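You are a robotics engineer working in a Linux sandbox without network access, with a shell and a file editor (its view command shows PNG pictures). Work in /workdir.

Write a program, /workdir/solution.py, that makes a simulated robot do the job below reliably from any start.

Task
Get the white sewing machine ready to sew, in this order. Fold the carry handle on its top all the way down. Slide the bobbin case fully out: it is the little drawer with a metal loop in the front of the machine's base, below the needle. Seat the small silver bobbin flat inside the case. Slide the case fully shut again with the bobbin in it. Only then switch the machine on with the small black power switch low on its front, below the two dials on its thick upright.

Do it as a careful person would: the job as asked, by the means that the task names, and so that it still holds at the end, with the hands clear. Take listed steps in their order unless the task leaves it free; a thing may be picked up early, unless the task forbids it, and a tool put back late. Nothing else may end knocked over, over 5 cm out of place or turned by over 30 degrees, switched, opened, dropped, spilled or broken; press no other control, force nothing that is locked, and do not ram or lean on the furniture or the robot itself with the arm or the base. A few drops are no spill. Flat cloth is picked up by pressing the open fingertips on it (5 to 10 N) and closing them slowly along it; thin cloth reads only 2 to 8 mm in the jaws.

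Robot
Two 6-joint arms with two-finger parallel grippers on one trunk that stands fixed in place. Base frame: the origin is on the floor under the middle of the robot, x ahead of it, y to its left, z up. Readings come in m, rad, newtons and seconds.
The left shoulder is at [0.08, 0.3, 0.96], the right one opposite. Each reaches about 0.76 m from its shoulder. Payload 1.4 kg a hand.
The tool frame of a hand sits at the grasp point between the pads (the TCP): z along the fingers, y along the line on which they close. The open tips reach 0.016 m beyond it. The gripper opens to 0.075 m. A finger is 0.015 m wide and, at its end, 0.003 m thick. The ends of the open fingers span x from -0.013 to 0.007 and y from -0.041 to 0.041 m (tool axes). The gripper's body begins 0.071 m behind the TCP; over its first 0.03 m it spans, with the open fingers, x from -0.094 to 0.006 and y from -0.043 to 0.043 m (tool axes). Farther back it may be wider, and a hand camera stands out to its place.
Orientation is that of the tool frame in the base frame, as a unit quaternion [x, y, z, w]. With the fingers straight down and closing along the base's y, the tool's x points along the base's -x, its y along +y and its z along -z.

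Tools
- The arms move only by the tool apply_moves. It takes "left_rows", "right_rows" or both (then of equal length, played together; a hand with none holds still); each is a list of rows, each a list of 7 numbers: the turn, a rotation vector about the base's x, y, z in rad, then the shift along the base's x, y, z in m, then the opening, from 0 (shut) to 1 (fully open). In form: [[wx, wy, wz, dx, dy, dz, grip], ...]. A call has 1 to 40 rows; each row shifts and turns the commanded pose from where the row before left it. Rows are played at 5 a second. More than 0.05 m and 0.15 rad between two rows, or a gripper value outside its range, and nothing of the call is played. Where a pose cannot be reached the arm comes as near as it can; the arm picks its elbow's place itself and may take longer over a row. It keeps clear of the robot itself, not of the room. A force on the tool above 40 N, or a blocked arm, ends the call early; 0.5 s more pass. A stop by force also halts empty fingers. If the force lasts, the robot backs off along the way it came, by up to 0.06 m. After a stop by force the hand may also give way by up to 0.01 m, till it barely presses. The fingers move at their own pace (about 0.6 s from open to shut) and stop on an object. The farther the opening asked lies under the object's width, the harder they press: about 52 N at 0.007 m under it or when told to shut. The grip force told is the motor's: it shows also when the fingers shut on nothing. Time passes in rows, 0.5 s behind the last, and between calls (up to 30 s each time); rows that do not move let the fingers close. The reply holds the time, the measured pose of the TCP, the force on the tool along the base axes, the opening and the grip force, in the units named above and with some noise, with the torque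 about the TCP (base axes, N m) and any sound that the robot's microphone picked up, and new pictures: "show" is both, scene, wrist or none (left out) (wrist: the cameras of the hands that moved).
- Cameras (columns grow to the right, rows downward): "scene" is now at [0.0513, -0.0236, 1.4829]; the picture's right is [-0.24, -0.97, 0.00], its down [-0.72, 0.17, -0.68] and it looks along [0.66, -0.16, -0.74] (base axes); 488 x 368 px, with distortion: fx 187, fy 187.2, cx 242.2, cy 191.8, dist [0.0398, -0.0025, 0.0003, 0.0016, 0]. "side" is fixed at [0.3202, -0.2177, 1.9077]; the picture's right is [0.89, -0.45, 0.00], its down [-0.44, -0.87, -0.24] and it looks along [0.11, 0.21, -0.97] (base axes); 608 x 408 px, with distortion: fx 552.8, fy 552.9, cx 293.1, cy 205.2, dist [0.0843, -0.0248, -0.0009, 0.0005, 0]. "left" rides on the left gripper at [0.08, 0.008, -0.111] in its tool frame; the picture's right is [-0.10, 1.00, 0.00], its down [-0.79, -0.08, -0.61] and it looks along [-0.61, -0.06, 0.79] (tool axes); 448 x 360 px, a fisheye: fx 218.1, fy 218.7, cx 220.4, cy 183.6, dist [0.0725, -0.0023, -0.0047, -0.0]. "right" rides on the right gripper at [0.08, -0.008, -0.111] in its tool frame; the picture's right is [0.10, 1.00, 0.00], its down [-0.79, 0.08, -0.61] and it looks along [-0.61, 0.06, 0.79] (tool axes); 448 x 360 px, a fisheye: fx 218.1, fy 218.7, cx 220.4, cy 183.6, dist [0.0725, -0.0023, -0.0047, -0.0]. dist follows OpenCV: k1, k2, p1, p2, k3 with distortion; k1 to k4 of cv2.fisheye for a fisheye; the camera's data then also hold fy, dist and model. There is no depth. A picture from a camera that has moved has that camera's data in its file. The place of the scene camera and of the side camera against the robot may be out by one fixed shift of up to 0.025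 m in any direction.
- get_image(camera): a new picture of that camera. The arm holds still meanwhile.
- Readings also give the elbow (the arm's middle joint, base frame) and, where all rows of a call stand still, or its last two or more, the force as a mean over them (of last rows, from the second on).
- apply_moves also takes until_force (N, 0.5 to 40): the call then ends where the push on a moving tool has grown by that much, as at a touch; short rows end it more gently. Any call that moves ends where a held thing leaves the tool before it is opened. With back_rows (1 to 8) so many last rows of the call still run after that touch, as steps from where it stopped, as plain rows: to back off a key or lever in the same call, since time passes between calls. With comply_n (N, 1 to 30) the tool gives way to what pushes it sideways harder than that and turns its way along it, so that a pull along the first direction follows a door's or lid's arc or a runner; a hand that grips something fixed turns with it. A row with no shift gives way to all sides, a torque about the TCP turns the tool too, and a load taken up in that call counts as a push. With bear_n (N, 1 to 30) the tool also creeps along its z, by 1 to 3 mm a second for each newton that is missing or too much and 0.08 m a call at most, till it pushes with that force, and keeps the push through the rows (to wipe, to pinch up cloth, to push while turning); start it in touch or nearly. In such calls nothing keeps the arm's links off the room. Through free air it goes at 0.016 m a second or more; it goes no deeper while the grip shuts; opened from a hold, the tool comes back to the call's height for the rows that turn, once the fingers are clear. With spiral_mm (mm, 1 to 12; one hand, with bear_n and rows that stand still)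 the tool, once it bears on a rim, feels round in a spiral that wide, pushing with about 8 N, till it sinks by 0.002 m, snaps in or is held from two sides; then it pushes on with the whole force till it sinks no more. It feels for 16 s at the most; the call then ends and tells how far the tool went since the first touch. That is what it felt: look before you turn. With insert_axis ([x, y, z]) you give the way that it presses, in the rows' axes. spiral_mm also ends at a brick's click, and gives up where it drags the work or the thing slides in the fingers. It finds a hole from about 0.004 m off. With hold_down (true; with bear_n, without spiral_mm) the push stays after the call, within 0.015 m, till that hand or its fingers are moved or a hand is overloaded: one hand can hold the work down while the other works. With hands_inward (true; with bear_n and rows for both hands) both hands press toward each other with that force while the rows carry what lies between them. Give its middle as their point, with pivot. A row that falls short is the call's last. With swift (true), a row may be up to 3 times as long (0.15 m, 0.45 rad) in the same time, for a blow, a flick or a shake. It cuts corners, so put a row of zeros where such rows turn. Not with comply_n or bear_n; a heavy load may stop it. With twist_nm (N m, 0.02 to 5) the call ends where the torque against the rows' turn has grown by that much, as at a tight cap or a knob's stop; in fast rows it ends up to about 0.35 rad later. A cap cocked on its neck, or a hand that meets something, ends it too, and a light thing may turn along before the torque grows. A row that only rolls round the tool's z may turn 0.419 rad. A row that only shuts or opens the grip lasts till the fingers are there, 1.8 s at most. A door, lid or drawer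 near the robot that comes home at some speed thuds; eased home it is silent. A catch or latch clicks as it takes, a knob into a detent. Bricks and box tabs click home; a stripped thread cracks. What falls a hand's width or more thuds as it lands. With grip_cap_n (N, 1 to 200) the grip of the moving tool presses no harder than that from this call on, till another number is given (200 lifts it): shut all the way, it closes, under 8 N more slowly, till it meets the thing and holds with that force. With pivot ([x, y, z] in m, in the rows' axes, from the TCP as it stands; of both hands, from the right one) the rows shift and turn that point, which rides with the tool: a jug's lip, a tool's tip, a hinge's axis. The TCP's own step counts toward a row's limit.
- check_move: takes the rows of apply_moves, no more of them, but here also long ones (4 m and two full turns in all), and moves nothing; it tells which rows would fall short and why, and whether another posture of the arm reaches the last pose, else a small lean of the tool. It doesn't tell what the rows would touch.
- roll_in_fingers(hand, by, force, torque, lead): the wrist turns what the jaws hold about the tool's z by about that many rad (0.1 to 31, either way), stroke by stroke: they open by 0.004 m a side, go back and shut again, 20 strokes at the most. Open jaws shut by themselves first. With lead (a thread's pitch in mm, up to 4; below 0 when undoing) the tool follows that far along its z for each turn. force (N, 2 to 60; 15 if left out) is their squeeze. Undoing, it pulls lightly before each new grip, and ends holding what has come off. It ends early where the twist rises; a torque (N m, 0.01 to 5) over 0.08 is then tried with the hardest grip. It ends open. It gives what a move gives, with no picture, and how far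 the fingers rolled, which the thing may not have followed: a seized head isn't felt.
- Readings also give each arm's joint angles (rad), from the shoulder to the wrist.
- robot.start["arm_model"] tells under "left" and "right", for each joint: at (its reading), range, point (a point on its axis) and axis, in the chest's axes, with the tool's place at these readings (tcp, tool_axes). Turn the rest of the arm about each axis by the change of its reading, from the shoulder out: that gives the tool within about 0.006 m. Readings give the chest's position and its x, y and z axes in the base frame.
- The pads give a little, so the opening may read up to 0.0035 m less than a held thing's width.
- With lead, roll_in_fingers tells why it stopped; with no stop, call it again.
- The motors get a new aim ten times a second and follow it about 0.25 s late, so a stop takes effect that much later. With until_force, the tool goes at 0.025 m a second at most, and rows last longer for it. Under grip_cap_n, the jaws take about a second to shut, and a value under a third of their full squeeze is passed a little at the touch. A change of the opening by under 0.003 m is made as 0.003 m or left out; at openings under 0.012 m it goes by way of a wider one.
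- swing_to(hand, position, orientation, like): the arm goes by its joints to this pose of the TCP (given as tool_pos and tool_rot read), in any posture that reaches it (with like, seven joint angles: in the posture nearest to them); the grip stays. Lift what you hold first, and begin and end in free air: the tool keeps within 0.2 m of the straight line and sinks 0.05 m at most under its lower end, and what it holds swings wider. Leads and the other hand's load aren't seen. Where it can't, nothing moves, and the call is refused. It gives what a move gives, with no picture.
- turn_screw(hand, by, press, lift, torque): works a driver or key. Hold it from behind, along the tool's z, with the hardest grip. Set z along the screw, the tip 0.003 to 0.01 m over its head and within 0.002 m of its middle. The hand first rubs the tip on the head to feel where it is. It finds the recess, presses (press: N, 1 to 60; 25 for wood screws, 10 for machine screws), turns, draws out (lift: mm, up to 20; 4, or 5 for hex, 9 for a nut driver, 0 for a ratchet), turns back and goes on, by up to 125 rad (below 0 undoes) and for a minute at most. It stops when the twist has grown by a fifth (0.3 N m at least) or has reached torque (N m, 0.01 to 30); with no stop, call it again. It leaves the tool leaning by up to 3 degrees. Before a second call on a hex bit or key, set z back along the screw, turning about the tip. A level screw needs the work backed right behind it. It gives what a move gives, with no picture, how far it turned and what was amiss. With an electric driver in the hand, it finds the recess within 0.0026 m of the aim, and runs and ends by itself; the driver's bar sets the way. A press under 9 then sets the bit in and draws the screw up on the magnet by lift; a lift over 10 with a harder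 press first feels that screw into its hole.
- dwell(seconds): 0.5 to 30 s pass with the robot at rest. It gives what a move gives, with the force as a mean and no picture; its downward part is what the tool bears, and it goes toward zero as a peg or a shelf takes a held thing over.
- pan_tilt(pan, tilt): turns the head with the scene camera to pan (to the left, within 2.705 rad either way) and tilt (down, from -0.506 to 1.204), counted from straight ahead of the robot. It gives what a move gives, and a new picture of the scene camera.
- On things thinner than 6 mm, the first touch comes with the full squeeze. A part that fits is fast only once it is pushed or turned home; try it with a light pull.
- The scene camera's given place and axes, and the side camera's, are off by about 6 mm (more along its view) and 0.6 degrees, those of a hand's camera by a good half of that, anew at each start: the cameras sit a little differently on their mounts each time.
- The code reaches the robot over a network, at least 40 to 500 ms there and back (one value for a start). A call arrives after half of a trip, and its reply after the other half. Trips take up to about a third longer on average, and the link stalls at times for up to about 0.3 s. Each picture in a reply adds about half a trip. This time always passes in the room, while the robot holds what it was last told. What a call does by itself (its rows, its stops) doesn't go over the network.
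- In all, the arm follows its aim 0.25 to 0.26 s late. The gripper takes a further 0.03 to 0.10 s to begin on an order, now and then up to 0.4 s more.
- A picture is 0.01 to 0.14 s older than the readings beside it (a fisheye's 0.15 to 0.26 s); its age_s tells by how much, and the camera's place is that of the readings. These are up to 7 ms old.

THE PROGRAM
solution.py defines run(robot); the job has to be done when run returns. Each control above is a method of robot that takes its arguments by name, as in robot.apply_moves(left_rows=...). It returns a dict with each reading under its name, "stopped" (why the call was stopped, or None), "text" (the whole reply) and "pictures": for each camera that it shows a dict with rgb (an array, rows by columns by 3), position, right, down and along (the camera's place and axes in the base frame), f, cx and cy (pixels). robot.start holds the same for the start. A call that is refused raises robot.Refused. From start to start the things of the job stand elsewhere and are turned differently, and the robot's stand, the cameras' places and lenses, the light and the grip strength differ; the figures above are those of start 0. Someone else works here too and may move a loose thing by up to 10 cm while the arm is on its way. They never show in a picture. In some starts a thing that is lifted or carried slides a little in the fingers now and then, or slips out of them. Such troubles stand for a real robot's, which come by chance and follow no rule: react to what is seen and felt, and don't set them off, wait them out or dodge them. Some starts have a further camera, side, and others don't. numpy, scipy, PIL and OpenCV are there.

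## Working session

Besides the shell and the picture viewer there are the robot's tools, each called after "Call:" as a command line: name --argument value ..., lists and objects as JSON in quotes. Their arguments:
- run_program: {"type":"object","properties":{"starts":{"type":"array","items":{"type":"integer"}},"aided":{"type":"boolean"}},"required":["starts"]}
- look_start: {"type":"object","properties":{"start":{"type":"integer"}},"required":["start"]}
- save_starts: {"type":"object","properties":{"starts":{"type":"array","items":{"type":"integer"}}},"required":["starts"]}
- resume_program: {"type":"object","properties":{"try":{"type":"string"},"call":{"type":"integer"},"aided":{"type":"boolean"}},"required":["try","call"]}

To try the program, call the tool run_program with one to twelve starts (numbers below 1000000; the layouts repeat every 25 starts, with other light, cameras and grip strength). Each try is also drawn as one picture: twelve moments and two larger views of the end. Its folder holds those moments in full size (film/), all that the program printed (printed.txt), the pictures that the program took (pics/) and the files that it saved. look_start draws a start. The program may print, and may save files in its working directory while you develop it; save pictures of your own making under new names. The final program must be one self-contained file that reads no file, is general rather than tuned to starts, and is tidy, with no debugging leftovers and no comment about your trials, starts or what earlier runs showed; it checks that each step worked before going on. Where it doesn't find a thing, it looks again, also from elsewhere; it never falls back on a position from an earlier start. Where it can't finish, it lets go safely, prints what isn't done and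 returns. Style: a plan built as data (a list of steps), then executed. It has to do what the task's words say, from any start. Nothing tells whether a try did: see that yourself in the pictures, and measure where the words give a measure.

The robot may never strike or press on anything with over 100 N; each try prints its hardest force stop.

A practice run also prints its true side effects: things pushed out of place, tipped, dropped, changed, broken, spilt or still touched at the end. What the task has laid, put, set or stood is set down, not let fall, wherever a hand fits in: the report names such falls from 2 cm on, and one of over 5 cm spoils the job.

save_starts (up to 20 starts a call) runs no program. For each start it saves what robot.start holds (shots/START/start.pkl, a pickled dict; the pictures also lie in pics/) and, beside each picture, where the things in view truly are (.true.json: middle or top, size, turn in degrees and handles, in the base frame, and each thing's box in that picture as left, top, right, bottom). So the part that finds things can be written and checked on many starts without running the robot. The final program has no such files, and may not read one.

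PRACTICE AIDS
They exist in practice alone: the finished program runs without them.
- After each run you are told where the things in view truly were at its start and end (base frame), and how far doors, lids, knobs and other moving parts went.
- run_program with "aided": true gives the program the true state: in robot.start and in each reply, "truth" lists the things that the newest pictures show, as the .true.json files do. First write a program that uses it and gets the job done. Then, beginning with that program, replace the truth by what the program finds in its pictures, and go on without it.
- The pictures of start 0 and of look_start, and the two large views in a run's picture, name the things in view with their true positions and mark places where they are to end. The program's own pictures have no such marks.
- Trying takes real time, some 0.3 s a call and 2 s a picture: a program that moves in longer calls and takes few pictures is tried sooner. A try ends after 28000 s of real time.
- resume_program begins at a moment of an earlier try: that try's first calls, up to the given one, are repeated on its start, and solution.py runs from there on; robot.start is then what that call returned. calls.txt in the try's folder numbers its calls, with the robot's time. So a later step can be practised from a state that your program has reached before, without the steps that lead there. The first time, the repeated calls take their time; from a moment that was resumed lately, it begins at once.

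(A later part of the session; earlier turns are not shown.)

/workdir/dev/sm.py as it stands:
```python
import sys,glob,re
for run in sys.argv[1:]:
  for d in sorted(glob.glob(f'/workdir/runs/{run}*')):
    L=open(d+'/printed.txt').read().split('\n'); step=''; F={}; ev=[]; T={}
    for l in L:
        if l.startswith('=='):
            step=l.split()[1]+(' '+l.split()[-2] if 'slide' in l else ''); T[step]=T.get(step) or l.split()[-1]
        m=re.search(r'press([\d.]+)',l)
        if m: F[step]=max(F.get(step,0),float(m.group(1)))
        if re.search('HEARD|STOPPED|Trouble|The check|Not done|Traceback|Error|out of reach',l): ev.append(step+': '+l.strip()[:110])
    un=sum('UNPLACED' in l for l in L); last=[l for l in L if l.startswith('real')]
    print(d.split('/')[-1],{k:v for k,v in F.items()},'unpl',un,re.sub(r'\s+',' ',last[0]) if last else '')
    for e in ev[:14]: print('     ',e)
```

Call:
run_program --starts '[48,91,52,64,74,69,62,66]' --aided true

```text
start 48: the program ran to its end; ended at 238 s after 285 calls; force stops 0; side effects: none; picture: runs/015_start48/film.png
truly, at the start (base frame, m): sewing machine carry handle middle [0.654, -0.089, 1.095], turned to 0.0 degrees (shut 0.0, open 85.0); bobbin case middle [0.507, -0.052, 0.806], slid to 0.0 (shut 0.0, open 0.052); bobbin middle [0.278, 0.158, 0.776], turned 36.0 degrees; sewing machine bobbin case top [0.516, -0.042, 0.803], turned -45.0 degrees; sewing machine reverse key middle [0.532, -0.054, 0.955], slid to -0.0 (shut 0.0, open 0.003); sewing machine tension dial middle [0.564, -0.101, 1.02], turned to 50.0 degrees (shut 0.0, open 100.0); sewing machine start key middle [0.508, -0.03, 0.955], slid to -0.0 (shut 0.0, open 0.003); sewing machine length dial middle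 [0.691, -0.249, 0.92], turned to 100.0 degrees (shut 0.0, open 150.0); sewing machine stitch dial middle [0.691, -0.249, 0.995], turned to 0.0 degrees (shut 0.0, open 110.0); sewing machine middle [0.651, -0.099, 0.916], turned -45.0 degrees; presser foot lever middle [0.575, -0.017, 0.898], slid to 0.0 (shut 0.0, open 0.012); sewing machine plug middle [0.82, -0.367, 0.88], turned -135.0 degrees; sewing machine handwheel middle [0.804, -0.252, 0.995], turned to 0.0 degrees (shut 0.0, open 360.0); thread spool middle [0.753, -0.152, 1.09], turned 135.0 degrees; sewing machine cord middle [0.831, -0.303, 0.789]
truly, at the end (base frame, m): sewing machine carry handle middle [0.632, -0.11, 1.067], turned to 85.0 degrees (shut 0.0, open 85.0); bobbin case middle [0.507, -0.052, 0.806], slid to 0.0 (shut 0.0, open 0.052); bobbin middle [0.514, -0.043, 0.809], turned 58.0 degrees; sewing machine bobbin case top [0.516, -0.042, 0.803], turned -45.0 degrees; sewing machine power middle [0.716, -0.266, 0.865], slid to 0.0092 (shut 0.0, open 0.01); sewing machine start key middle [0.508, -0.03, 0.955], slid to -0.0 (shut 0.0, open 0.003); sewing machine reverse key middle [0.532, -0.054, 0.955], slid to -0.0 (shut 0.0, open 0.003); presser foot lever middle [0.575, -0.017, 0.897], slid to 0.0007 (shut 0.0, open 0.012); sewing machine length dial middle [0.691, -0.249, 0.92], turned to 100.0 degrees (shut 0.0, open 150.0); sewing machine stitch dial middle [0.691, -0.249, 0.995], turned to 0.0 degrees (shut 0.0, open 110.0); sewing machine tension dial middle [0.564, -0.101, 1.02], turned to 50.0 degrees (shut 0.0, open 100.0); sewing machine middle [0.651, -0.099, 0.916], turned -45.0 degrees; sewing machine plug middle [0.82, -0.367, 0.88], turned -135.0 degrees; sewing machine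 handwheel middle [0.804, -0.252, 0.995], turned to -0.0 degrees (shut 0.0, open 360.0); sewing machine cord middle [0.831, -0.303, 0.789]; thread spool middle [0.753, -0.152, 1.09], turned 135.0 degrees
truly, parts that move: sewing machine carry handle turns from 0 (shut) to 85 (open) degrees: 0 at the start, 0 to 85 on the way, 85 at the end; bobbin case slides from 0 (shut) to 52 (open) mm: 0 at the start, 0 to 52 on the way, 0 at the end; sewing machine reverse key slides from 0 (shut) to 3 (open) mm: -0 at the start, -0 to -0 on the way, -0 at the end; sewing machine tension dial turns from 0 (shut) to 100 (open) degrees: 50 at the start, 50 to 50 on the way, 50 at the end; sewing machine start key slides from 0 (shut) to 3 (open) mm: -0 at the start, -0 to -0 on the way, -0 at the end; sewing machine length dial turns from 0 (shut) to 150 (open) degrees: 100 at the start, 100 to 100 on the way, 100 at the end; sewing machine stitch dial turns from 0 (shut) to 110 (open) degrees: 0 at the start, 0 to 0 on the way, 0 at the end; presser foot lever slides from 0 (shut) to 12 (open) mm: 0 at the start, 0 to 0.7 on the way, 0.7 at the end
........................................................................................................................................................................................................................................................................................................................................................................................................................................................................................................................................................................................................................................................................................................................................................................................................................................................................................................................................................................................................................................................................................................................................................................................................................................................................................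...........................................................................................................................................................................................................................................................................................................................................................................................................................................................................................................................................................................................................................................................................................................................................................................................................................................................................................................................................................................................................................................................................................................................................................................................................................................................................................................

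start 91: the program ran to its end; ended at 246 s after 235 calls; force stops 0; side effects: none; picture: runs/015_start91/film.png
truly, at the start (base frame, m): sewing machine carry handle middle [0.513, 0.053, 1.095], turned to 0.0 degrees (shut 0.0, open 85.0); bobbin case middle [0.366, 0.09, 0.806], slid to 0.0 (shut 0.0, open 0.052); bobbin middle [0.275, 0.22, 0.776], turned -75.0 degrees; sewing machine bobbin case top [0.375, 0.099, 0.803], turned -45.0 degrees; presser foot lever middle [0.434, 0.124, 0.898], slid to 0.0 (shut 0.0, open 0.012); sewing machine start key middle [0.366, 0.112, 0.955], slid to -0.0 (shut 0.0, open 0.003); sewing machine reverse key middle [0.391, 0.087, 0.955], slid to -0.0 (shut 0.0, open 0.003); sewing machine length dial middle [0.55, -0.108, 0.92], turned to 100.0 degrees (shut 0.0, open 150.0); sewing machine tension dial middle [0.423, 0.041, 1.02], turned to 50.0 degrees (shut 0.0, open 100.0); sewing machine middle [0.509, 0.042, 0.916], turned -45.0 degrees; sewing machine stitch dial middle [0.55, -0.108, 0.995], turned to 0.0 degrees (shut 0.0, open 110.0); sewing machine plug middle [0.678, -0.226, 0.88], turned -135.0 degrees; sewing machine handwheel middle [0.662, -0.111, 0.995], turned to 0.0 degrees (shut 0.0, open 360.0); sewing machine cord middle [0.689, -0.162, 0.789]; thread spool middle [0.612, -0.011, 1.09], turned 135.0 degrees
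truly, at the end (base frame, m): sewing machine carry handle middle [0.491, 0.031, 1.067], turned to 85.0 degrees (shut 0.0, open 85.0); bobbin case middle [0.366, 0.09, 0.806], slid to 0.0 (shut 0.0, open 0.052); bobbin middle [0.373, 0.099, 0.809], turned -82.0 degrees; sewing machine bobbin case top [0.375, 0.099, 0.803], turned -45.0 degrees; sewing machine power middle [0.575, -0.125, 0.865], slid to 0.01 (shut 0.0, open 0.01); sewing machine start key middle [0.366, 0.112, 0.955], slid to -0.0 (shut 0.0, open 0.003); sewing machine reverse key middle [0.391, 0.087, 0.955], slid to -0.0 (shut 0.0, open 0.003); presser foot lever middle [0.434, 0.124, 0.897], slid to 0.0008 (shut 0.0, open 0.012); sewing machine length dial middle [0.55, -0.108, 0.92], turned to 100.0 degrees (shut 0.0, open 150.0); sewing machine stitch dial middle [0.55, -0.108, 0.995], turned to 0.0 degrees (shut 0.0, open 110.0); sewing machine tension dial middle [0.423, 0.041, 1.02], turned to 50.0 degrees (shut 0.0, open 100.0); sewing machine middle [0.509, 0.042, 0.916], turned -45.0 degrees; sewing machine plug middle [0.678, -0.226, 0.88], turned -135.0 degrees; sewing machine handwheel middle [0.662, -0.111, 0.995], turned to -0.0 degrees (shut 0.0, open 360.0); thread spool middle [0.612, -0.011, 1.09], turned 135.0 degrees; sewing machine cord middle [0.689, -0.162, 0.789]
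truly, parts that move: sewing machine carry handle turns from 0 (shut) to 85 (open) degrees: 0 at the start, 0 to 85 on the way, 85 at the end; bobbin case slides from 0 (shut) to 52 (open) mm: 0 at the start, 0 to 52 on the way, 0 at the end; presser foot lever slides from 0 (shut) to 12 (open) mm: 0 at the start, 0 to 0.8 on the way, 0.8 at the end; sewing machine start key slides from 0 (shut) to 3 (open) mm: -0 at the start, -0 to -0 on the way, -0 at the end; sewing machine reverse key slides from 0 (shut) to 3 (open) mm: -0 at the start, -0 to -0 on the way, -0 at the end; sewing machine length dial turns from 0 (shut) to 150 (open) degrees: 100 at the start, 100 to 100 on the way, 100 at the end; sewing machine tension dial turns from 0 (shut) to 100 (open) degrees: 50 at the start, 50 to 50 on the way, 50 at the end; sewing machine stitch dial turns from 0 (shut) to 110 (open) degrees: 0 at the start, 0 to 0 on the way, 0 at the end
....................................................................................................................................................................................................................................................................................................................................................................................................................................................................................................................................................................................................................................................................................................................................................................................................................................................................................................................................................................................................................................................................................................................................................................................................................................................................................................................................................................................................................................................................................................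...............................................................................................................................................................................................................................................................................................................................................................................................................................................................................................................................................................................................................................................................................................................................................................................................................................................................................................................................................................................................................................................................................................

start 52: the program ran to its end; ended at 230 s after 292 calls; force stops 0; side effects: none; picture: runs/015_start52/film.png
truly, at the start (base frame, m): sewing machine carry handle middle [0.583, -0.018, 1.095], turned to 0.0 degrees (shut 0.0, open 85.0); bobbin case middle [0.436, 0.019, 0.806], slid to 0.0 (shut 0.0, open 0.052); bobbin middle [0.218, 0.233, 0.776], turned 162.0 degrees; sewing machine bobbin case top [0.445, 0.028, 0.803], turned -45.0 degrees; sewing machine length dial middle [0.621, -0.178, 0.92], turned to 100.0 degrees (shut 0.0, open 150.0); sewing machine start key middle [0.437, 0.041, 0.955], slid to -0.0 (shut 0.0, open 0.003); presser foot lever middle [0.504, 0.053, 0.898], slid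 to 0.0 (shut 0.0, open 0.012); sewing machine stitch dial middle [0.62, -0.179, 0.995], turned to 0.0 degrees (shut 0.0, open 110.0); sewing machine reverse key middle [0.462, 0.016, 0.955], slid to -0.0 (shut 0.0, open 0.003); sewing machine tension dial middle [0.493, -0.03, 1.02], turned to 50.0 degrees (shut 0.0, open 100.0); sewing machine middle [0.58, -0.028, 0.916], turned -45.0 degrees; sewing machine plug middle [0.749, -0.296, 0.88], turned -135.0 degrees; sewing machine handwheel middle [0.733, -0.181, 0.995], turned to 0.0 degrees (shut 0.0, open 360.0); sewing machine cord middle [0.76, -0.232, 0.789]; thread spool middle [0.682, -0.081, 1.09], turned 135.0 degrees
truly, at the end (base frame, m): sewing machine carry handle middle [0.562, -0.04, 1.067], turned to 85.0 degrees (shut 0.0, open 85.0); bobbin case middle [0.436, 0.019, 0.806], slid to 0.0 (shut 0.0, open 0.052); bobbin middle [0.446, 0.028, 0.809], turned 140.0 degrees; sewing machine bobbin case top [0.445, 0.028, 0.803], turned -45.0 degrees; sewing machine power middle [0.646, -0.195, 0.865], slid to 0.01 (shut 0.0, open 0.01); sewing machine start key middle [0.437, 0.041, 0.955], slid to -0.0 (shut 0.0, open 0.003); sewing machine reverse key middle [0.462, 0.016, 0.955], slid to -0.0 (shut 0.0, open 0.003); presser foot lever middle [0.505, 0.053, 0.897], slid to 0.0007 (shut 0.0, open 0.012); sewing machine length dial middle [0.621, -0.179, 0.92], turned to 100.0 degrees (shut 0.0, open 150.0); sewing machine stitch dial middle [0.62, -0.179, 0.995], turned to 0.0 degrees (shut 0.0, open 110.0); sewing machine tension dial middle [0.493, -0.03, 1.02], turned to 50.0 degrees (shut 0.0, open 100.0); sewing machine middle [0.58, -0.028, 0.916], turned -45.0 degrees; sewing machine plug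 middle [0.749, -0.296, 0.88], turned -135.0 degrees; sewing machine handwheel middle [0.733, -0.181, 0.995], turned to -0.0 degrees (shut 0.0, open 360.0); thread spool middle [0.682, -0.081, 1.09], turned 135.0 degrees; sewing machine cord middle [0.76, -0.232, 0.789]
truly, parts that move: sewing machine carry handle turns from 0 (shut) to 85 (open) degrees: 0 at the start, 0 to 85 on the way, 85 at the end; bobbin case slides from 0 (shut) to 52 (open) mm: 0 at the start, 0 to 52 on the way, 0 at the end; sewing machine length dial turns from 0 (shut) to 150 (open) degrees: 100 at the start, 100 to 100 on the way, 100 at the end; sewing machine start key slides from 0 (shut) to 3 (open) mm: -0 at the start, -0 to -0 on the way, -0 at the end; presser foot lever slides from 0 (shut) to 12 (open) mm: 0 at the start, 0 to 0.7 on the way, 0.7 at the end; sewing machine stitch dial turns from 0 (shut) to 110 (open) degrees: 0 at the start, 0 to 0 on the way, 0 at the end; sewing machine reverse key slides from 0 (shut) to 3 (open) mm: -0 at the start, -0 to -0 on the way, -0 at the end; sewing machine tension dial turns from 0 (shut) to 100 (open) degrees: 50 at the start, 50 to 50 on the way, 50 at the end
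................................................................................................................................................................................................................................................................................................................................................................................................................................................................................................................................................................................................................................................................................................................................................................................................................................................................................................................................................................................................................................................................................................................................................................................................................................................................................................................................................................................................................................................................................................................................................................................................................................................................................................................................................................................................................................................................................................................................................................................................................................................................................................................................................................................................................................................................................................................................................................................................................................................................................................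...................................................................................................

start 64: the program ran to its end; ended at 335 s after 276 calls; force stops 0; side effects: none; picture: runs/015_start64/film.png
truly, at the start (base frame, m): sewing machine carry handle middle [0.654, -0.089, 1.095], turned to 0.0 degrees (shut 0.0, open 85.0); bobbin case middle [0.507, -0.052, 0.806], slid to 0.0 (shut 0.0, open 0.052); bobbin middle [0.33, 0.107, 0.776], turned 170.0 degrees; sewing machine bobbin case top [0.516, -0.042, 0.803], turned -45.0 degrees; sewing machine power middle [0.71, -0.259, 0.865], slid to 0.0 (shut 0.0, open 0.01); sewing machine reverse key middle [0.532, -0.054, 0.955], slid to -0.0 (shut 0.0, open 0.003); sewing machine tension dial middle [0.564, -0.101, 1.02], turned to 50.0 degrees (shut 0.0, open 100.0); sewing machine length dial middle [0.691, -0.249, 0.92], turned to 100.0 degrees (shut 0.0, open 150.0); sewing machine start key middle [0.508, -0.03, 0.955], slid to -0.0 (shut 0.0, open 0.003); sewing machine stitch dial middle [0.691, -0.249, 0.995], turned to 0.0 degrees (shut 0.0, open 110.0); sewing machine middle [0.651, -0.099, 0.916], turned -45.0 degrees; presser foot lever middle [0.575, -0.017, 0.898], slid to 0.0 (shut 0.0, open 0.012); sewing machine plug middle [0.82, -0.367, 0.88], turned -135.0 degrees; sewing machine handwheel middle [0.804, -0.252, 0.995], turned to 0.0 degrees (shut 0.0, open 360.0); thread spool middle [0.753, -0.152, 1.09], turned 135.0 degrees; sewing machine cord middle [0.831, -0.303, 0.789]
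truly, at the end (base frame, m): sewing machine carry handle middle [0.632, -0.11, 1.067], turned to 85.0 degrees (shut 0.0, open 85.0); bobbin case middle [0.507, -0.052, 0.806], slid to 0.0 (shut 0.0, open 0.052); bobbin middle [0.516, -0.042, 0.809], turned 162.0 degrees; sewing machine bobbin case top [0.516, -0.042, 0.803], turned -45.0 degrees; sewing machine power middle [0.716, -0.265, 0.865], slid to 0.0088 (shut 0.0, open 0.01); sewing machine start key middle [0.508, -0.03, 0.955], slid to -0.0 (shut 0.0, open 0.003); sewing machine reverse key middle [0.532, -0.054, 0.955], slid to -0.0 (shut 0.0, open 0.003); presser foot lever middle [0.575, -0.017, 0.897], slid to 0.001 (shut 0.0, open 0.012); sewing machine length dial middle [0.691, -0.249, 0.92], turned to 100.0 degrees (shut 0.0, open 150.0); sewing machine tension dial middle [0.564, -0.101, 1.02], turned to 50.0 degrees (shut 0.0, open 100.0); sewing machine stitch dial middle [0.691, -0.249, 0.995], turned to 0.0 degrees (shut 0.0, open 110.0); sewing machine middle [0.651, -0.099, 0.916], turned -45.0 degrees; sewing machine plug middle [0.82, -0.367, 0.88], turned -135.0 degrees; sewing machine handwheel middle [0.804, -0.252, 0.995], turned to -0.0 degrees (shut 0.0, open 360.0); sewing machine cord middle [0.831, -0.303, 0.789]; thread spool middle [0.753, -0.152, 1.09], turned 135.0 degrees
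truly, parts that move: sewing machine carry handle turns from 0 (shut) to 85 (open) degrees: 0 at the start, 0 to 85 on the way, 85 at the end; bobbin case slides from 0 (shut) to 52 (open) mm: 0 at the start, 0 to 52 on the way, 0 at the end; sewing machine power slides from 0 (shut) to 10 (open) mm: 0 at the start, 0 to 8.9 on the way, 8.8 at the end; sewing machine reverse key slides from 0 (shut) to 3 (open) mm: -0 at the start, -0 to -0 on the way, -0 at the end; sewing machine tension dial turns from 0 (shut) to 100 (open) degrees: 50 at the start, 50 to 50 on the way, 50 at the end; sewing machine length dial turns from 0 (shut) to 150 (open) degrees: 100 at the start, 100 to 100 on the way, 100 at the end; sewing machine start key slides from 0 (shut) to 3 (open) mm: -0 at the start, -0 to -0 on the way, -0 at the end; sewing machine stitch dial turns from 0 (shut) to 110 (open) degrees: 0 at the start, 0 to 0 on the way, 0 at the end
..................................................................................................................................................................................................................................................................................................................................................................................................................................................................................................................................................................................................................................................................................................................................................................................................................................................................................................................................................................................................................................................................................................................................................................................................................................................................................................................................................................................................................................................................................................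.................................................................................................................................................................................................................................................................................................................................................................................................................................................................................................................................................................................................................................................................................................................................................................................................................................................................................................................................................................................................................................................................................................

start 74: the program ran to its end; ended at 286 s after 404 calls; force stops 0; side effects: none; picture: runs/015_start74/film.png
truly, at the start (base frame, m): sewing machine carry handle middle [0.654, -0.089, 1.095], turned to 0.0 degrees (shut 0.0, open 85.0); bobbin case middle [0.507, -0.052, 0.806], slid to 0.0 (shut 0.0, open 0.052); bobbin middle [0.362, 0.086, 0.776], turned 83.0 degrees; sewing machine bobbin case top [0.516, -0.042, 0.803], turned -45.0 degrees; sewing machine power middle [0.71, -0.259, 0.865], slid to 0.0 (shut 0.0, open 0.01); sewing machine reverse key middle [0.532, -0.054, 0.955], slid to -0.0 (shut 0.0, open 0.003); sewing machine tension dial middle [0.564, -0.101, 1.02], turned to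 50.0 degrees (shut 0.0, open 100.0); sewing machine start key middle [0.508, -0.03, 0.955], slid to -0.0 (shut 0.0, open 0.003); sewing machine length dial middle [0.691, -0.249, 0.92], turned to 100.0 degrees (shut 0.0, open 150.0); sewing machine stitch dial middle [0.691, -0.249, 0.995], turned to 0.0 degrees (shut 0.0, open 110.0); sewing machine middle [0.651, -0.099, 0.916], turned -45.0 degrees; presser foot lever middle [0.575, -0.017, 0.898], slid to 0.0 (shut 0.0, open 0.012); sewing machine plug middle [0.82, -0.367, 0.88], turned -135.0 degrees; sewing machine handwheel middle [0.804, -0.252, 0.995], turned to 0.0 degrees (shut 0.0, open 360.0); thread spool middle [0.753, -0.152, 1.09], turned 135.0 degrees; sewing machine cord middle [0.831, -0.303, 0.789]
truly, at the end (base frame, m): sewing machine carry handle middle [0.632, -0.11, 1.067], turned to 85.0 degrees (shut 0.0, open 85.0); bobbin case middle [0.507, -0.052, 0.806], slid to 0.0 (shut 0.0, open 0.052); bobbin middle [0.514, -0.044, 0.809], turned 66.0 degrees; sewing machine bobbin case top [0.516, -0.042, 0.803], turned -45.0 degrees; sewing machine power middle [0.717, -0.266, 0.865], slid to 0.01 (shut 0.0, open 0.01); sewing machine start key middle [0.508, -0.03, 0.955], slid to -0.0 (shut 0.0, open 0.003); sewing machine reverse key middle [0.532, -0.054, 0.955], slid to -0.0 (shut 0.0, open 0.003); presser foot lever middle [0.575, -0.017, 0.897], slid to 0.0008 (shut 0.0, open 0.012); sewing machine length dial middle [0.691, -0.249, 0.92], turned to 100.0 degrees (shut 0.0, open 150.0); sewing machine stitch dial middle [0.691, -0.249, 0.995], turned to 0.0 degrees (shut 0.0, open 110.0); sewing machine tension dial middle [0.564, -0.101, 1.02], turned to 50.0 degrees (shut 0.0,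 open 100.0); sewing machine middle [0.651, -0.099, 0.916], turned -45.0 degrees; sewing machine handwheel middle [0.804, -0.252, 0.995], turned to -0.0 degrees (shut 0.0, open 360.0); sewing machine plug middle [0.82, -0.367, 0.88], turned -135.0 degrees; thread spool middle [0.753, -0.152, 1.09], turned 135.0 degrees; sewing machine cord middle [0.831, -0.303, 0.789]
truly, parts that move: sewing machine carry handle turns from 0 (shut) to 85 (open) degrees: 0 at the start, 0 to 85 on the way, 85 at the end; bobbin case slides from 0 (shut) to 52 (open) mm: 0 at the start, 0 to 52 on the way, 0 at the end; sewing machine power slides from 0 (shut) to 10 (open) mm: 0 at the start, 0 to 10 on the way, 10 at the end; sewing machine reverse key slides from 0 (shut) to 3 (open) mm: -0 at the start, -0 to -0 on the way, -0 at the end; sewing machine tension dial turns from 0 (shut) to 100 (open) degrees: 50 at the start, 50 to 50 on the way, 50 at the end; sewing machine start key slides from 0 (shut) to 3 (open) mm: -0 at the start, -0 to -0 on the way, -0 at the end; sewing machine length dial turns from 0 (shut) to 150 (open) degrees: 100 at the start, 100 to 100 on the way, 100 at the end; sewing machine stitch dial turns from 0 (shut) to 110 (open) degrees: 0 at the start, 0 to 0 on the way, 0 at the end
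................................................................................................................................................................................................................................................................................................................................................................................................................................................................................................................................................................................................................................................................................................................................................................................................................................................................................................................................................................................................................................................................................................................................................................................................................................................................................................................................................................................................................................................................................................................................................................................................................................................................................................................................................................................................................................................................................................................................................................................................................................................................................................................................................................................................................................................................................................................................................................................................................................................................................................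...................................................................................................

start 69: the program ran to its end; ended at 287 s after 231 calls; force stops 0; side effects: none; picture: runs/015_start69/film.png
truly, at the start (base frame, m): sewing machine carry handle middle [0.619, -0.053, 1.095], turned to 0.0 degrees (shut 0.0, open 85.0); bobbin case middle [0.472, -0.016, 0.806], slid to 0.0 (shut 0.0, open 0.052); bobbin middle [0.346, 0.144, 0.776], turned -172.0 degrees; sewing machine bobbin case top [0.481, -0.007, 0.803], turned -45.0 degrees; sewing machine length dial middle [0.656, -0.214, 0.92], turned to 100.0 degrees (shut 0.0, open 150.0); sewing machine stitch dial middle [0.656, -0.214, 0.995], turned to 0.0 degrees (shut 0.0, open 110.0); sewing machine tension dial middle [0.529, -0.065, 1.02], turned to 50.0 degrees (shut 0.0, open 100.0); sewing machine reverse key middle [0.497, -0.019, 0.955], slid to -0.0 (shut 0.0, open 0.003); sewing machine start key middle [0.472, 0.006, 0.955], slid to -0.0 (shut 0.0, open 0.003); presser foot lever middle [0.54, 0.018, 0.898], slid to 0.0 (shut 0.0, open 0.012); sewing machine middle [0.615, -0.064, 0.916], turned -45.0 degrees; sewing machine plug middle [0.784, -0.332, 0.88], turned -135.0 degrees; sewing machine handwheel middle [0.768, -0.217, 0.995], turned to 0.0 degrees (shut 0.0, open 360.0); sewing machine cord middle [0.795, -0.268, 0.789]; thread spool middle [0.718, -0.117, 1.09], turned 135.0 degrees
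truly, at the end (base frame, m): sewing machine carry handle middle [0.597, -0.075, 1.067], turned to 85.0 degrees (shut 0.0, open 85.0); bobbin case middle [0.472, -0.016, 0.806], slid to 0.0 (shut 0.0, open 0.052); bobbin middle [0.479, -0.007, 0.809], turned 172.0 degrees; sewing machine bobbin case top [0.481, -0.007, 0.803], turned -45.0 degrees; sewing machine power middle [0.681, -0.231, 0.865], slid to 0.01 (shut 0.0, open 0.01); sewing machine start key middle [0.472, 0.006, 0.955], slid to -0.0 (shut 0.0, open 0.003); sewing machine reverse key middle [0.497, -0.019, 0.955], slid to -0.0 (shut 0.0, open 0.003); presser foot lever middle [0.54, 0.018, 0.897], slid to 0.001 (shut 0.0, open 0.012); sewing machine length dial middle [0.656, -0.214, 0.92], turned to 100.0 degrees (shut 0.0, open 150.0); sewing machine stitch dial middle [0.656, -0.214, 0.995], turned to 0.0 degrees (shut 0.0, open 110.0); sewing machine tension dial middle [0.529, -0.065, 1.02], turned to 50.0 degrees (shut 0.0, open 100.0); sewing machine middle [0.615, -0.064, 0.916], turned -45.0 degrees; sewing machine plug middle [0.784, -0.332, 0.88], turned -135.0 degrees; sewing machine handwheel middle [0.768, -0.217, 0.995], turned to -0.0 degrees (shut 0.0, open 360.0); thread spool middle [0.718, -0.117, 1.09], turned 135.0 degrees; sewing machine cord middle [0.795, -0.268, 0.789]
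truly, parts that move: sewing machine carry handle turns from 0 (shut) to 85 (open) degrees: 0 at the start, 0 to 85 on the way, 85 at the end; bobbin case slides from 0 (shut) to 52 (open) mm: 0 at the start, 0 to 52 on the way, 0 at the end; sewing machine length dial turns from 0 (shut) to 150 (open) degrees: 100 at the start, 100 to 100 on the way, 100 at the end; sewing machine stitch dial turns from 0 (shut) to 110 (open) degrees: 0 at the start, 0 to 0 on the way, 0 at the end; sewing machine tension dial turns from 0 (shut) to 100 (open) degrees: 50 at the start, 50 to 50 on the way, 50 at the end; sewing machine reverse key slides from 0 (shut) to 3 (open) mm: -0 at the start, -0 to -0 on the way, -0 at the end; sewing machine start key slides from 0 (shut) to 3 (open) mm: -0 at the start, -0 to -0 on the way, -0 at the end; presser foot lever slides from 0 (shut) to 12 (open) mm: 0 at the start, 0 to 1 on the way, 1 at the end
........................................................................................................................................................................................................................................................................................................................................................................................................................................................................................................................................................................................................................................................................................................................................................................................................................................................................................................................................................................................................................................................................................................................................................................................................................................................................................................................................................................................................................................................................................................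...........................................................................................................................................................................................................................................................................................................................................................................................................................................................................................................................................................................................................................................................................................................................................................................................................................................................................................................................................................................................................................................................................................

start 62: the program ran to its end; ended at 215 s after 255 calls; force stops 0; side effects: none; picture: runs/015_start62/film.png
truly, at the start (base frame, m): sewing machine carry handle middle [0.583, -0.018, 1.095], turned to 0.0 degrees (shut 0.0, open 85.0); bobbin case middle [0.436, 0.019, 0.806], slid to 0.0 (shut 0.0, open 0.052); bobbin middle [0.243, 0.248, 0.776], turned 168.0 degrees; sewing machine bobbin case top [0.445, 0.028, 0.803], turned -45.0 degrees; sewing machine length dial middle [0.621, -0.178, 0.92], turned to 100.0 degrees (shut 0.0, open 150.0); presser foot lever middle [0.504, 0.053, 0.898], slid to 0.0 (shut 0.0, open 0.012); sewing machine start key middle [0.437, 0.041, 0.955], slid to -0.0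 (shut 0.0, open 0.003); sewing machine stitch dial middle [0.62, -0.179, 0.995], turned to 0.0 degrees (shut 0.0, open 110.0); sewing machine reverse key middle [0.462, 0.016, 0.955], slid to -0.0 (shut 0.0, open 0.003); sewing machine tension dial middle [0.493, -0.03, 1.02], turned to 50.0 degrees (shut 0.0, open 100.0); sewing machine middle [0.58, -0.028, 0.916], turned -45.0 degrees; sewing machine plug middle [0.749, -0.296, 0.88], turned -135.0 degrees; sewing machine handwheel middle [0.733, -0.181, 0.995], turned to 0.0 degrees (shut 0.0, open 360.0); sewing machine cord middle [0.76, -0.232, 0.789]; thread spool middle [0.682, -0.081, 1.09], turned 135.0 degrees
truly, at the end (base frame, m): sewing machine carry handle middle [0.562, -0.04, 1.067], turned to 85.0 degrees (shut 0.0, open 85.0); bobbin case middle [0.436, 0.019, 0.806], slid to 0.0 (shut 0.0, open 0.052); bobbin middle [0.445, 0.028, 0.809], turned 135.0 degrees; sewing machine bobbin case top [0.446, 0.028, 0.803], turned -45.0 degrees; sewing machine power middle [0.646, -0.195, 0.865], slid to 0.01 (shut 0.0, open 0.01); sewing machine start key middle [0.437, 0.041, 0.955], slid to -0.0 (shut 0.0, open 0.003); sewing machine reverse key middle [0.462, 0.016, 0.955], slid to -0.0 (shut 0.0, open 0.003); presser foot lever middle [0.505, 0.053, 0.897], slid to 0.0007 (shut 0.0, open 0.012); sewing machine length dial middle [0.621, -0.179, 0.92], turned to 100.0 degrees (shut 0.0, open 150.0); sewing machine stitch dial middle [0.621, -0.179, 0.995], turned to 0.0 degrees (shut 0.0, open 110.0); sewing machine tension dial middle [0.493, -0.03, 1.02], turned to 50.0 degrees (shut 0.0, open 100.0); sewing machine middle [0.58, -0.028, 0.916], turned -45.0 degrees; sewing machine plug middle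 [0.749, -0.296, 0.88], turned -135.0 degrees; sewing machine handwheel middle [0.733, -0.181, 0.995], turned to -0.0 degrees (shut 0.0, open 360.0); thread spool middle [0.682, -0.081, 1.09], turned 135.0 degrees; sewing machine cord middle [0.76, -0.232, 0.789]
truly, parts that move: sewing machine carry handle turns from 0 (shut) to 85 (open) degrees: 0 at the start, 0 to 85 on the way, 85 at the end; bobbin case slides from 0 (shut) to 52 (open) mm: 0 at the start, 0 to 52 on the way, 0 at the end; sewing machine length dial turns from 0 (shut) to 150 (open) degrees: 100 at the start, 100 to 100 on the way, 100 at the end; presser foot lever slides from 0 (shut) to 12 (open) mm: 0 at the start, 0 to 0.7 on the way, 0.7 at the end; sewing machine start key slides from 0 (shut) to 3 (open) mm: -0 at the start, -0 to -0 on the way, -0 at the end; sewing machine stitch dial turns from 0 (shut) to 110 (open) degrees: 0 at the start, 0 to 0 on the way, 0 at the end; sewing machine reverse key slides from 0 (shut) to 3 (open) mm: -0 at the start, -0 to -0 on the way, -0 at the end; sewing machine tension dial turns from 0 (shut) to 100 (open) degrees: 50 at the start, 50 to 50 on the way, 50 at the end
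................................................................................................................................................................................................................................................................................................................................................................................................................................................................................................................................................................................................................................................................................................................................................................................................................................................................................................................................................................................................................................................................................................................................................................................................................................................................................................................................................................................................................................................................................................................................................................................................................................................................................................................................................................................................................................................................................................................................................................................................................................................................................................................................................................................................................................................................................................................................................................................................................................................................................................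...................................................................................................

start 66: the program ran to its end; ended at 243 s after 225 calls; force stops 0; side effects: none; picture: runs/015_start66/film.png
truly, at the start (base frame, m): sewing machine carry handle middle [0.513, 0.053, 1.095], turned to 0.0 degrees (shut 0.0, open 85.0); bobbin case middle [0.366, 0.09, 0.806], slid to 0.0 (shut 0.0, open 0.052); bobbin middle [0.275, 0.22, 0.776], turned -75.0 degrees; sewing machine bobbin case top [0.375, 0.099, 0.803], turned -45.0 degrees; sewing machine power middle [0.568, -0.118, 0.865], slid to 0.0 (shut 0.0, open 0.01); presser foot lever middle [0.434, 0.124, 0.898], slid to 0.0 (shut 0.0, open 0.012); sewing machine start key middle [0.366, 0.112, 0.955], slid to -0.0 (shut 0.0, open 0.003); sewing machine reverse key middle [0.391, 0.087, 0.955], slid to -0.0 (shut 0.0, open 0.003); sewing machine length dial middle [0.55, -0.108, 0.92], turned to 100.0 degrees (shut 0.0, open 150.0); sewing machine tension dial middle [0.423, 0.041, 1.02], turned to 50.0 degrees (shut 0.0, open 100.0); sewing machine middle [0.509, 0.042, 0.916], turned -45.0 degrees; sewing machine stitch dial middle [0.55, -0.108, 0.995], turned to 0.0 degrees (shut 0.0, open 110.0); sewing machine plug middle [0.678, -0.226, 0.88], turned -135.0 degrees; sewing machine handwheel middle [0.662, -0.111, 0.995], turned to 0.0 degrees (shut 0.0, open 360.0); sewing machine cord middle [0.689, -0.162, 0.789]; thread spool middle [0.612, -0.011, 1.09], turned 135.0 degrees
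truly, at the end (base frame, m): sewing machine carry handle middle [0.491, 0.031, 1.067], turned to 85.0 degrees (shut 0.0, open 85.0); bobbin case middle [0.366, 0.09, 0.806], slid to 0.0 (shut 0.0, open 0.052); bobbin middle [0.374, 0.099, 0.809], turned -84.0 degrees; sewing machine bobbin case top [0.375, 0.099, 0.803], turned -45.0 degrees; sewing machine power middle [0.575, -0.125, 0.865], slid to 0.01 (shut 0.0, open 0.01); sewing machine start key middle [0.366, 0.112, 0.955], slid to -0.0 (shut 0.0, open 0.003); sewing machine reverse key middle [0.391, 0.087, 0.955], slid to -0.0 (shut 0.0, open 0.003); presser foot lever middle [0.434, 0.124, 0.897], slid to 0.0007 (shut 0.0, open 0.012); sewing machine length dial middle [0.55, -0.108, 0.92], turned to 100.0 degrees (shut 0.0, open 150.0); sewing machine stitch dial middle [0.55, -0.108, 0.995], turned to 0.0 degrees (shut 0.0, open 110.0); sewing machine tension dial middle [0.423, 0.041, 1.02], turned to 50.0 degrees (shut 0.0, open 100.0); sewing machine middle [0.509, 0.042, 0.916], turned -45.0 degrees; sewing machine plug middle [0.678, -0.226, 0.88], turned -135.0 degrees; sewing machine handwheel middle [0.662, -0.111, 0.995], turned to -0.0 degrees (shut 0.0, open 360.0); sewing machine cord middle [0.689, -0.162, 0.789]; thread spool middle [0.612, -0.011, 1.09], turned 135.0 degrees
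truly, parts that move: sewing machine carry handle turns from 0 (shut) to 85 (open) degrees: 0 at the start, 0 to 85 on the way, 85 at the end; bobbin case slides from 0 (shut) to 52 (open) mm: 0 at the start, 0 to 52 on the way, 0 at the end; sewing machine power slides from 0 (shut) to 10 (open) mm: 0 at the start, 0 to 10 on the way, 10 at the end; presser foot lever slides from 0 (shut) to 12 (open) mm: 0 at the start, 0 to 0.7 on the way, 0.7 at the end; sewing machine start key slides from 0 (shut) to 3 (open) mm: -0 at the start, -0 to -0 on the way, -0 at the end; sewing machine reverse key slides from 0 (shut) to 3 (open) mm: -0 at the start, -0 to -0 on the way, -0 at the end; sewing machine length dial turns from 0 (shut) to 150 (open) degrees: 100 at the start, 100 to 100 on the way, 100 at the end; sewing machine tension dial turns from 0 (shut) to 100 (open) degrees: 50 at the start, 50 to 50 on the way, 50 at the end
.............................................................................................................................................................................................................................................................................................................................................................................................................................................................................................................................................................................................................................................................................................................................................................................................................................................................................................................................................................................................................................................................................................................................................................................................................................................................................................................................................................................................................................................................................................................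......................................................................................................................................................................................................................................................................................................................................................................................................................................................................................................................................................................................................................................................................................................................................................................................................................................................................................................................................................................................................................................................................................
```

```bash
cd /workdir && python3 dev/sm.py 015 && wc -l src/*.py
```

```text
015_start48 {'fold': 4.0, 'slide out': 3.0, 'slide shut': 4.0, 'switch': 18.8} unpl 4 real 476 sim 237.5 | H85.0 C0.0 P0.0092 B[-136. -57. 39.]0 M[0.651, -0.099]-45.0
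      seat: Trouble with 'seat the bobbin in the case': the bobbin is no longer where it was
      slide shut: HEARD thud
      switch: Trouble with 'switch the machine on': it does not give
      switch: The check after 'switch the machine on' failed.
      switch: The check after 'switch the machine on' failed.
      take: Not done: switch the machine on; take the right hand off the switch.
015_start52 {'fold': 4.0, 'slide out': 6.0, 'slide shut': 6.0, 'switch': 12.5} unpl 6 real 472 sim 230.3 | H85.0 C0.0 P0.01 B[-134. -55. 39.]0 M[0.58, -0.028]-45.0
      seat: Trouble with 'seat the bobbin in the case': the bobbin is no longer where it was
015_start62 {'fold': 4.0, 'slide out': 5.0, 'slide shut': 4.0, 'switch': 16.7} unpl 5 real 446 sim 215.0 | H85.0 C0.0 P0.01 B[-135. -56. 39.]0 M[0.58, -0.028]-45.0
      slide shut: HEARD thud
015_start64 {'fold': 4.0, 'slide out': 4.0, 'slide shut': 5.0, 'switch': 18.8} unpl 1 real 635 sim 335.2 | H85.0 C0.0 P0.0088 B[-136. -55. 39.]0 M[0.651, -0.099]-45.0
      switch: Trouble with 'switch the machine on': it does not give
      switch: The check after 'switch the machine on' failed.
      switch: Trouble with 'switch the machine on': the fingers have lost their hold
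      take: Not done: switch the machine on; take the right hand off the switch.
015_start66 {'fold': 4.0, 'slide out': 4.0, 'slide shut': 4.0, 'switch': 12.5} unpl 1 real 482 sim 242.4 | H85.0 C0.0 P0.01 B[-136. -55. 39.]0 M[0.509, 0.042]-45.0
015_start69 {'fold': 4.0, 'slide out': 5.0, 'slide shut': 6.0, 'switch': 18.8} unpl 1 real 561 sim 286.9 | H85.0 C0.0 P0.01 B[-136. -56. 39.]0 M[0.615, -0.064]-45.0
      slide shut: HEARD thud
015_start74 {'fold': 4.0, 'slide out': 5.0, 'slide shut': 5.0, 'switch': 15.7} unpl 0 real 570 sim 286.1 | H85.0 C0.0 P0.01 B[-136. -58. 39.]0 M[0.651, -0.099]-45.0
015_start91 {'fold': 4.0, 'slide out': 5.0, 'slide shut': 5.0, 'switch': 11.5} unpl 0 real 498 sim 246.0 | H85.0 C0.0 P0.01 B[-136. -56. 39.]0 M[0.509, 0.042]-45.0
   80 src/10_geometry.py
  265 src/20_vision.py
  141 src/25_things.py
  198 src/27_find.py
  249 src/30_hand.py
  413 src/40_steps.py
   58 src/50_plan.py
 1404 total
```

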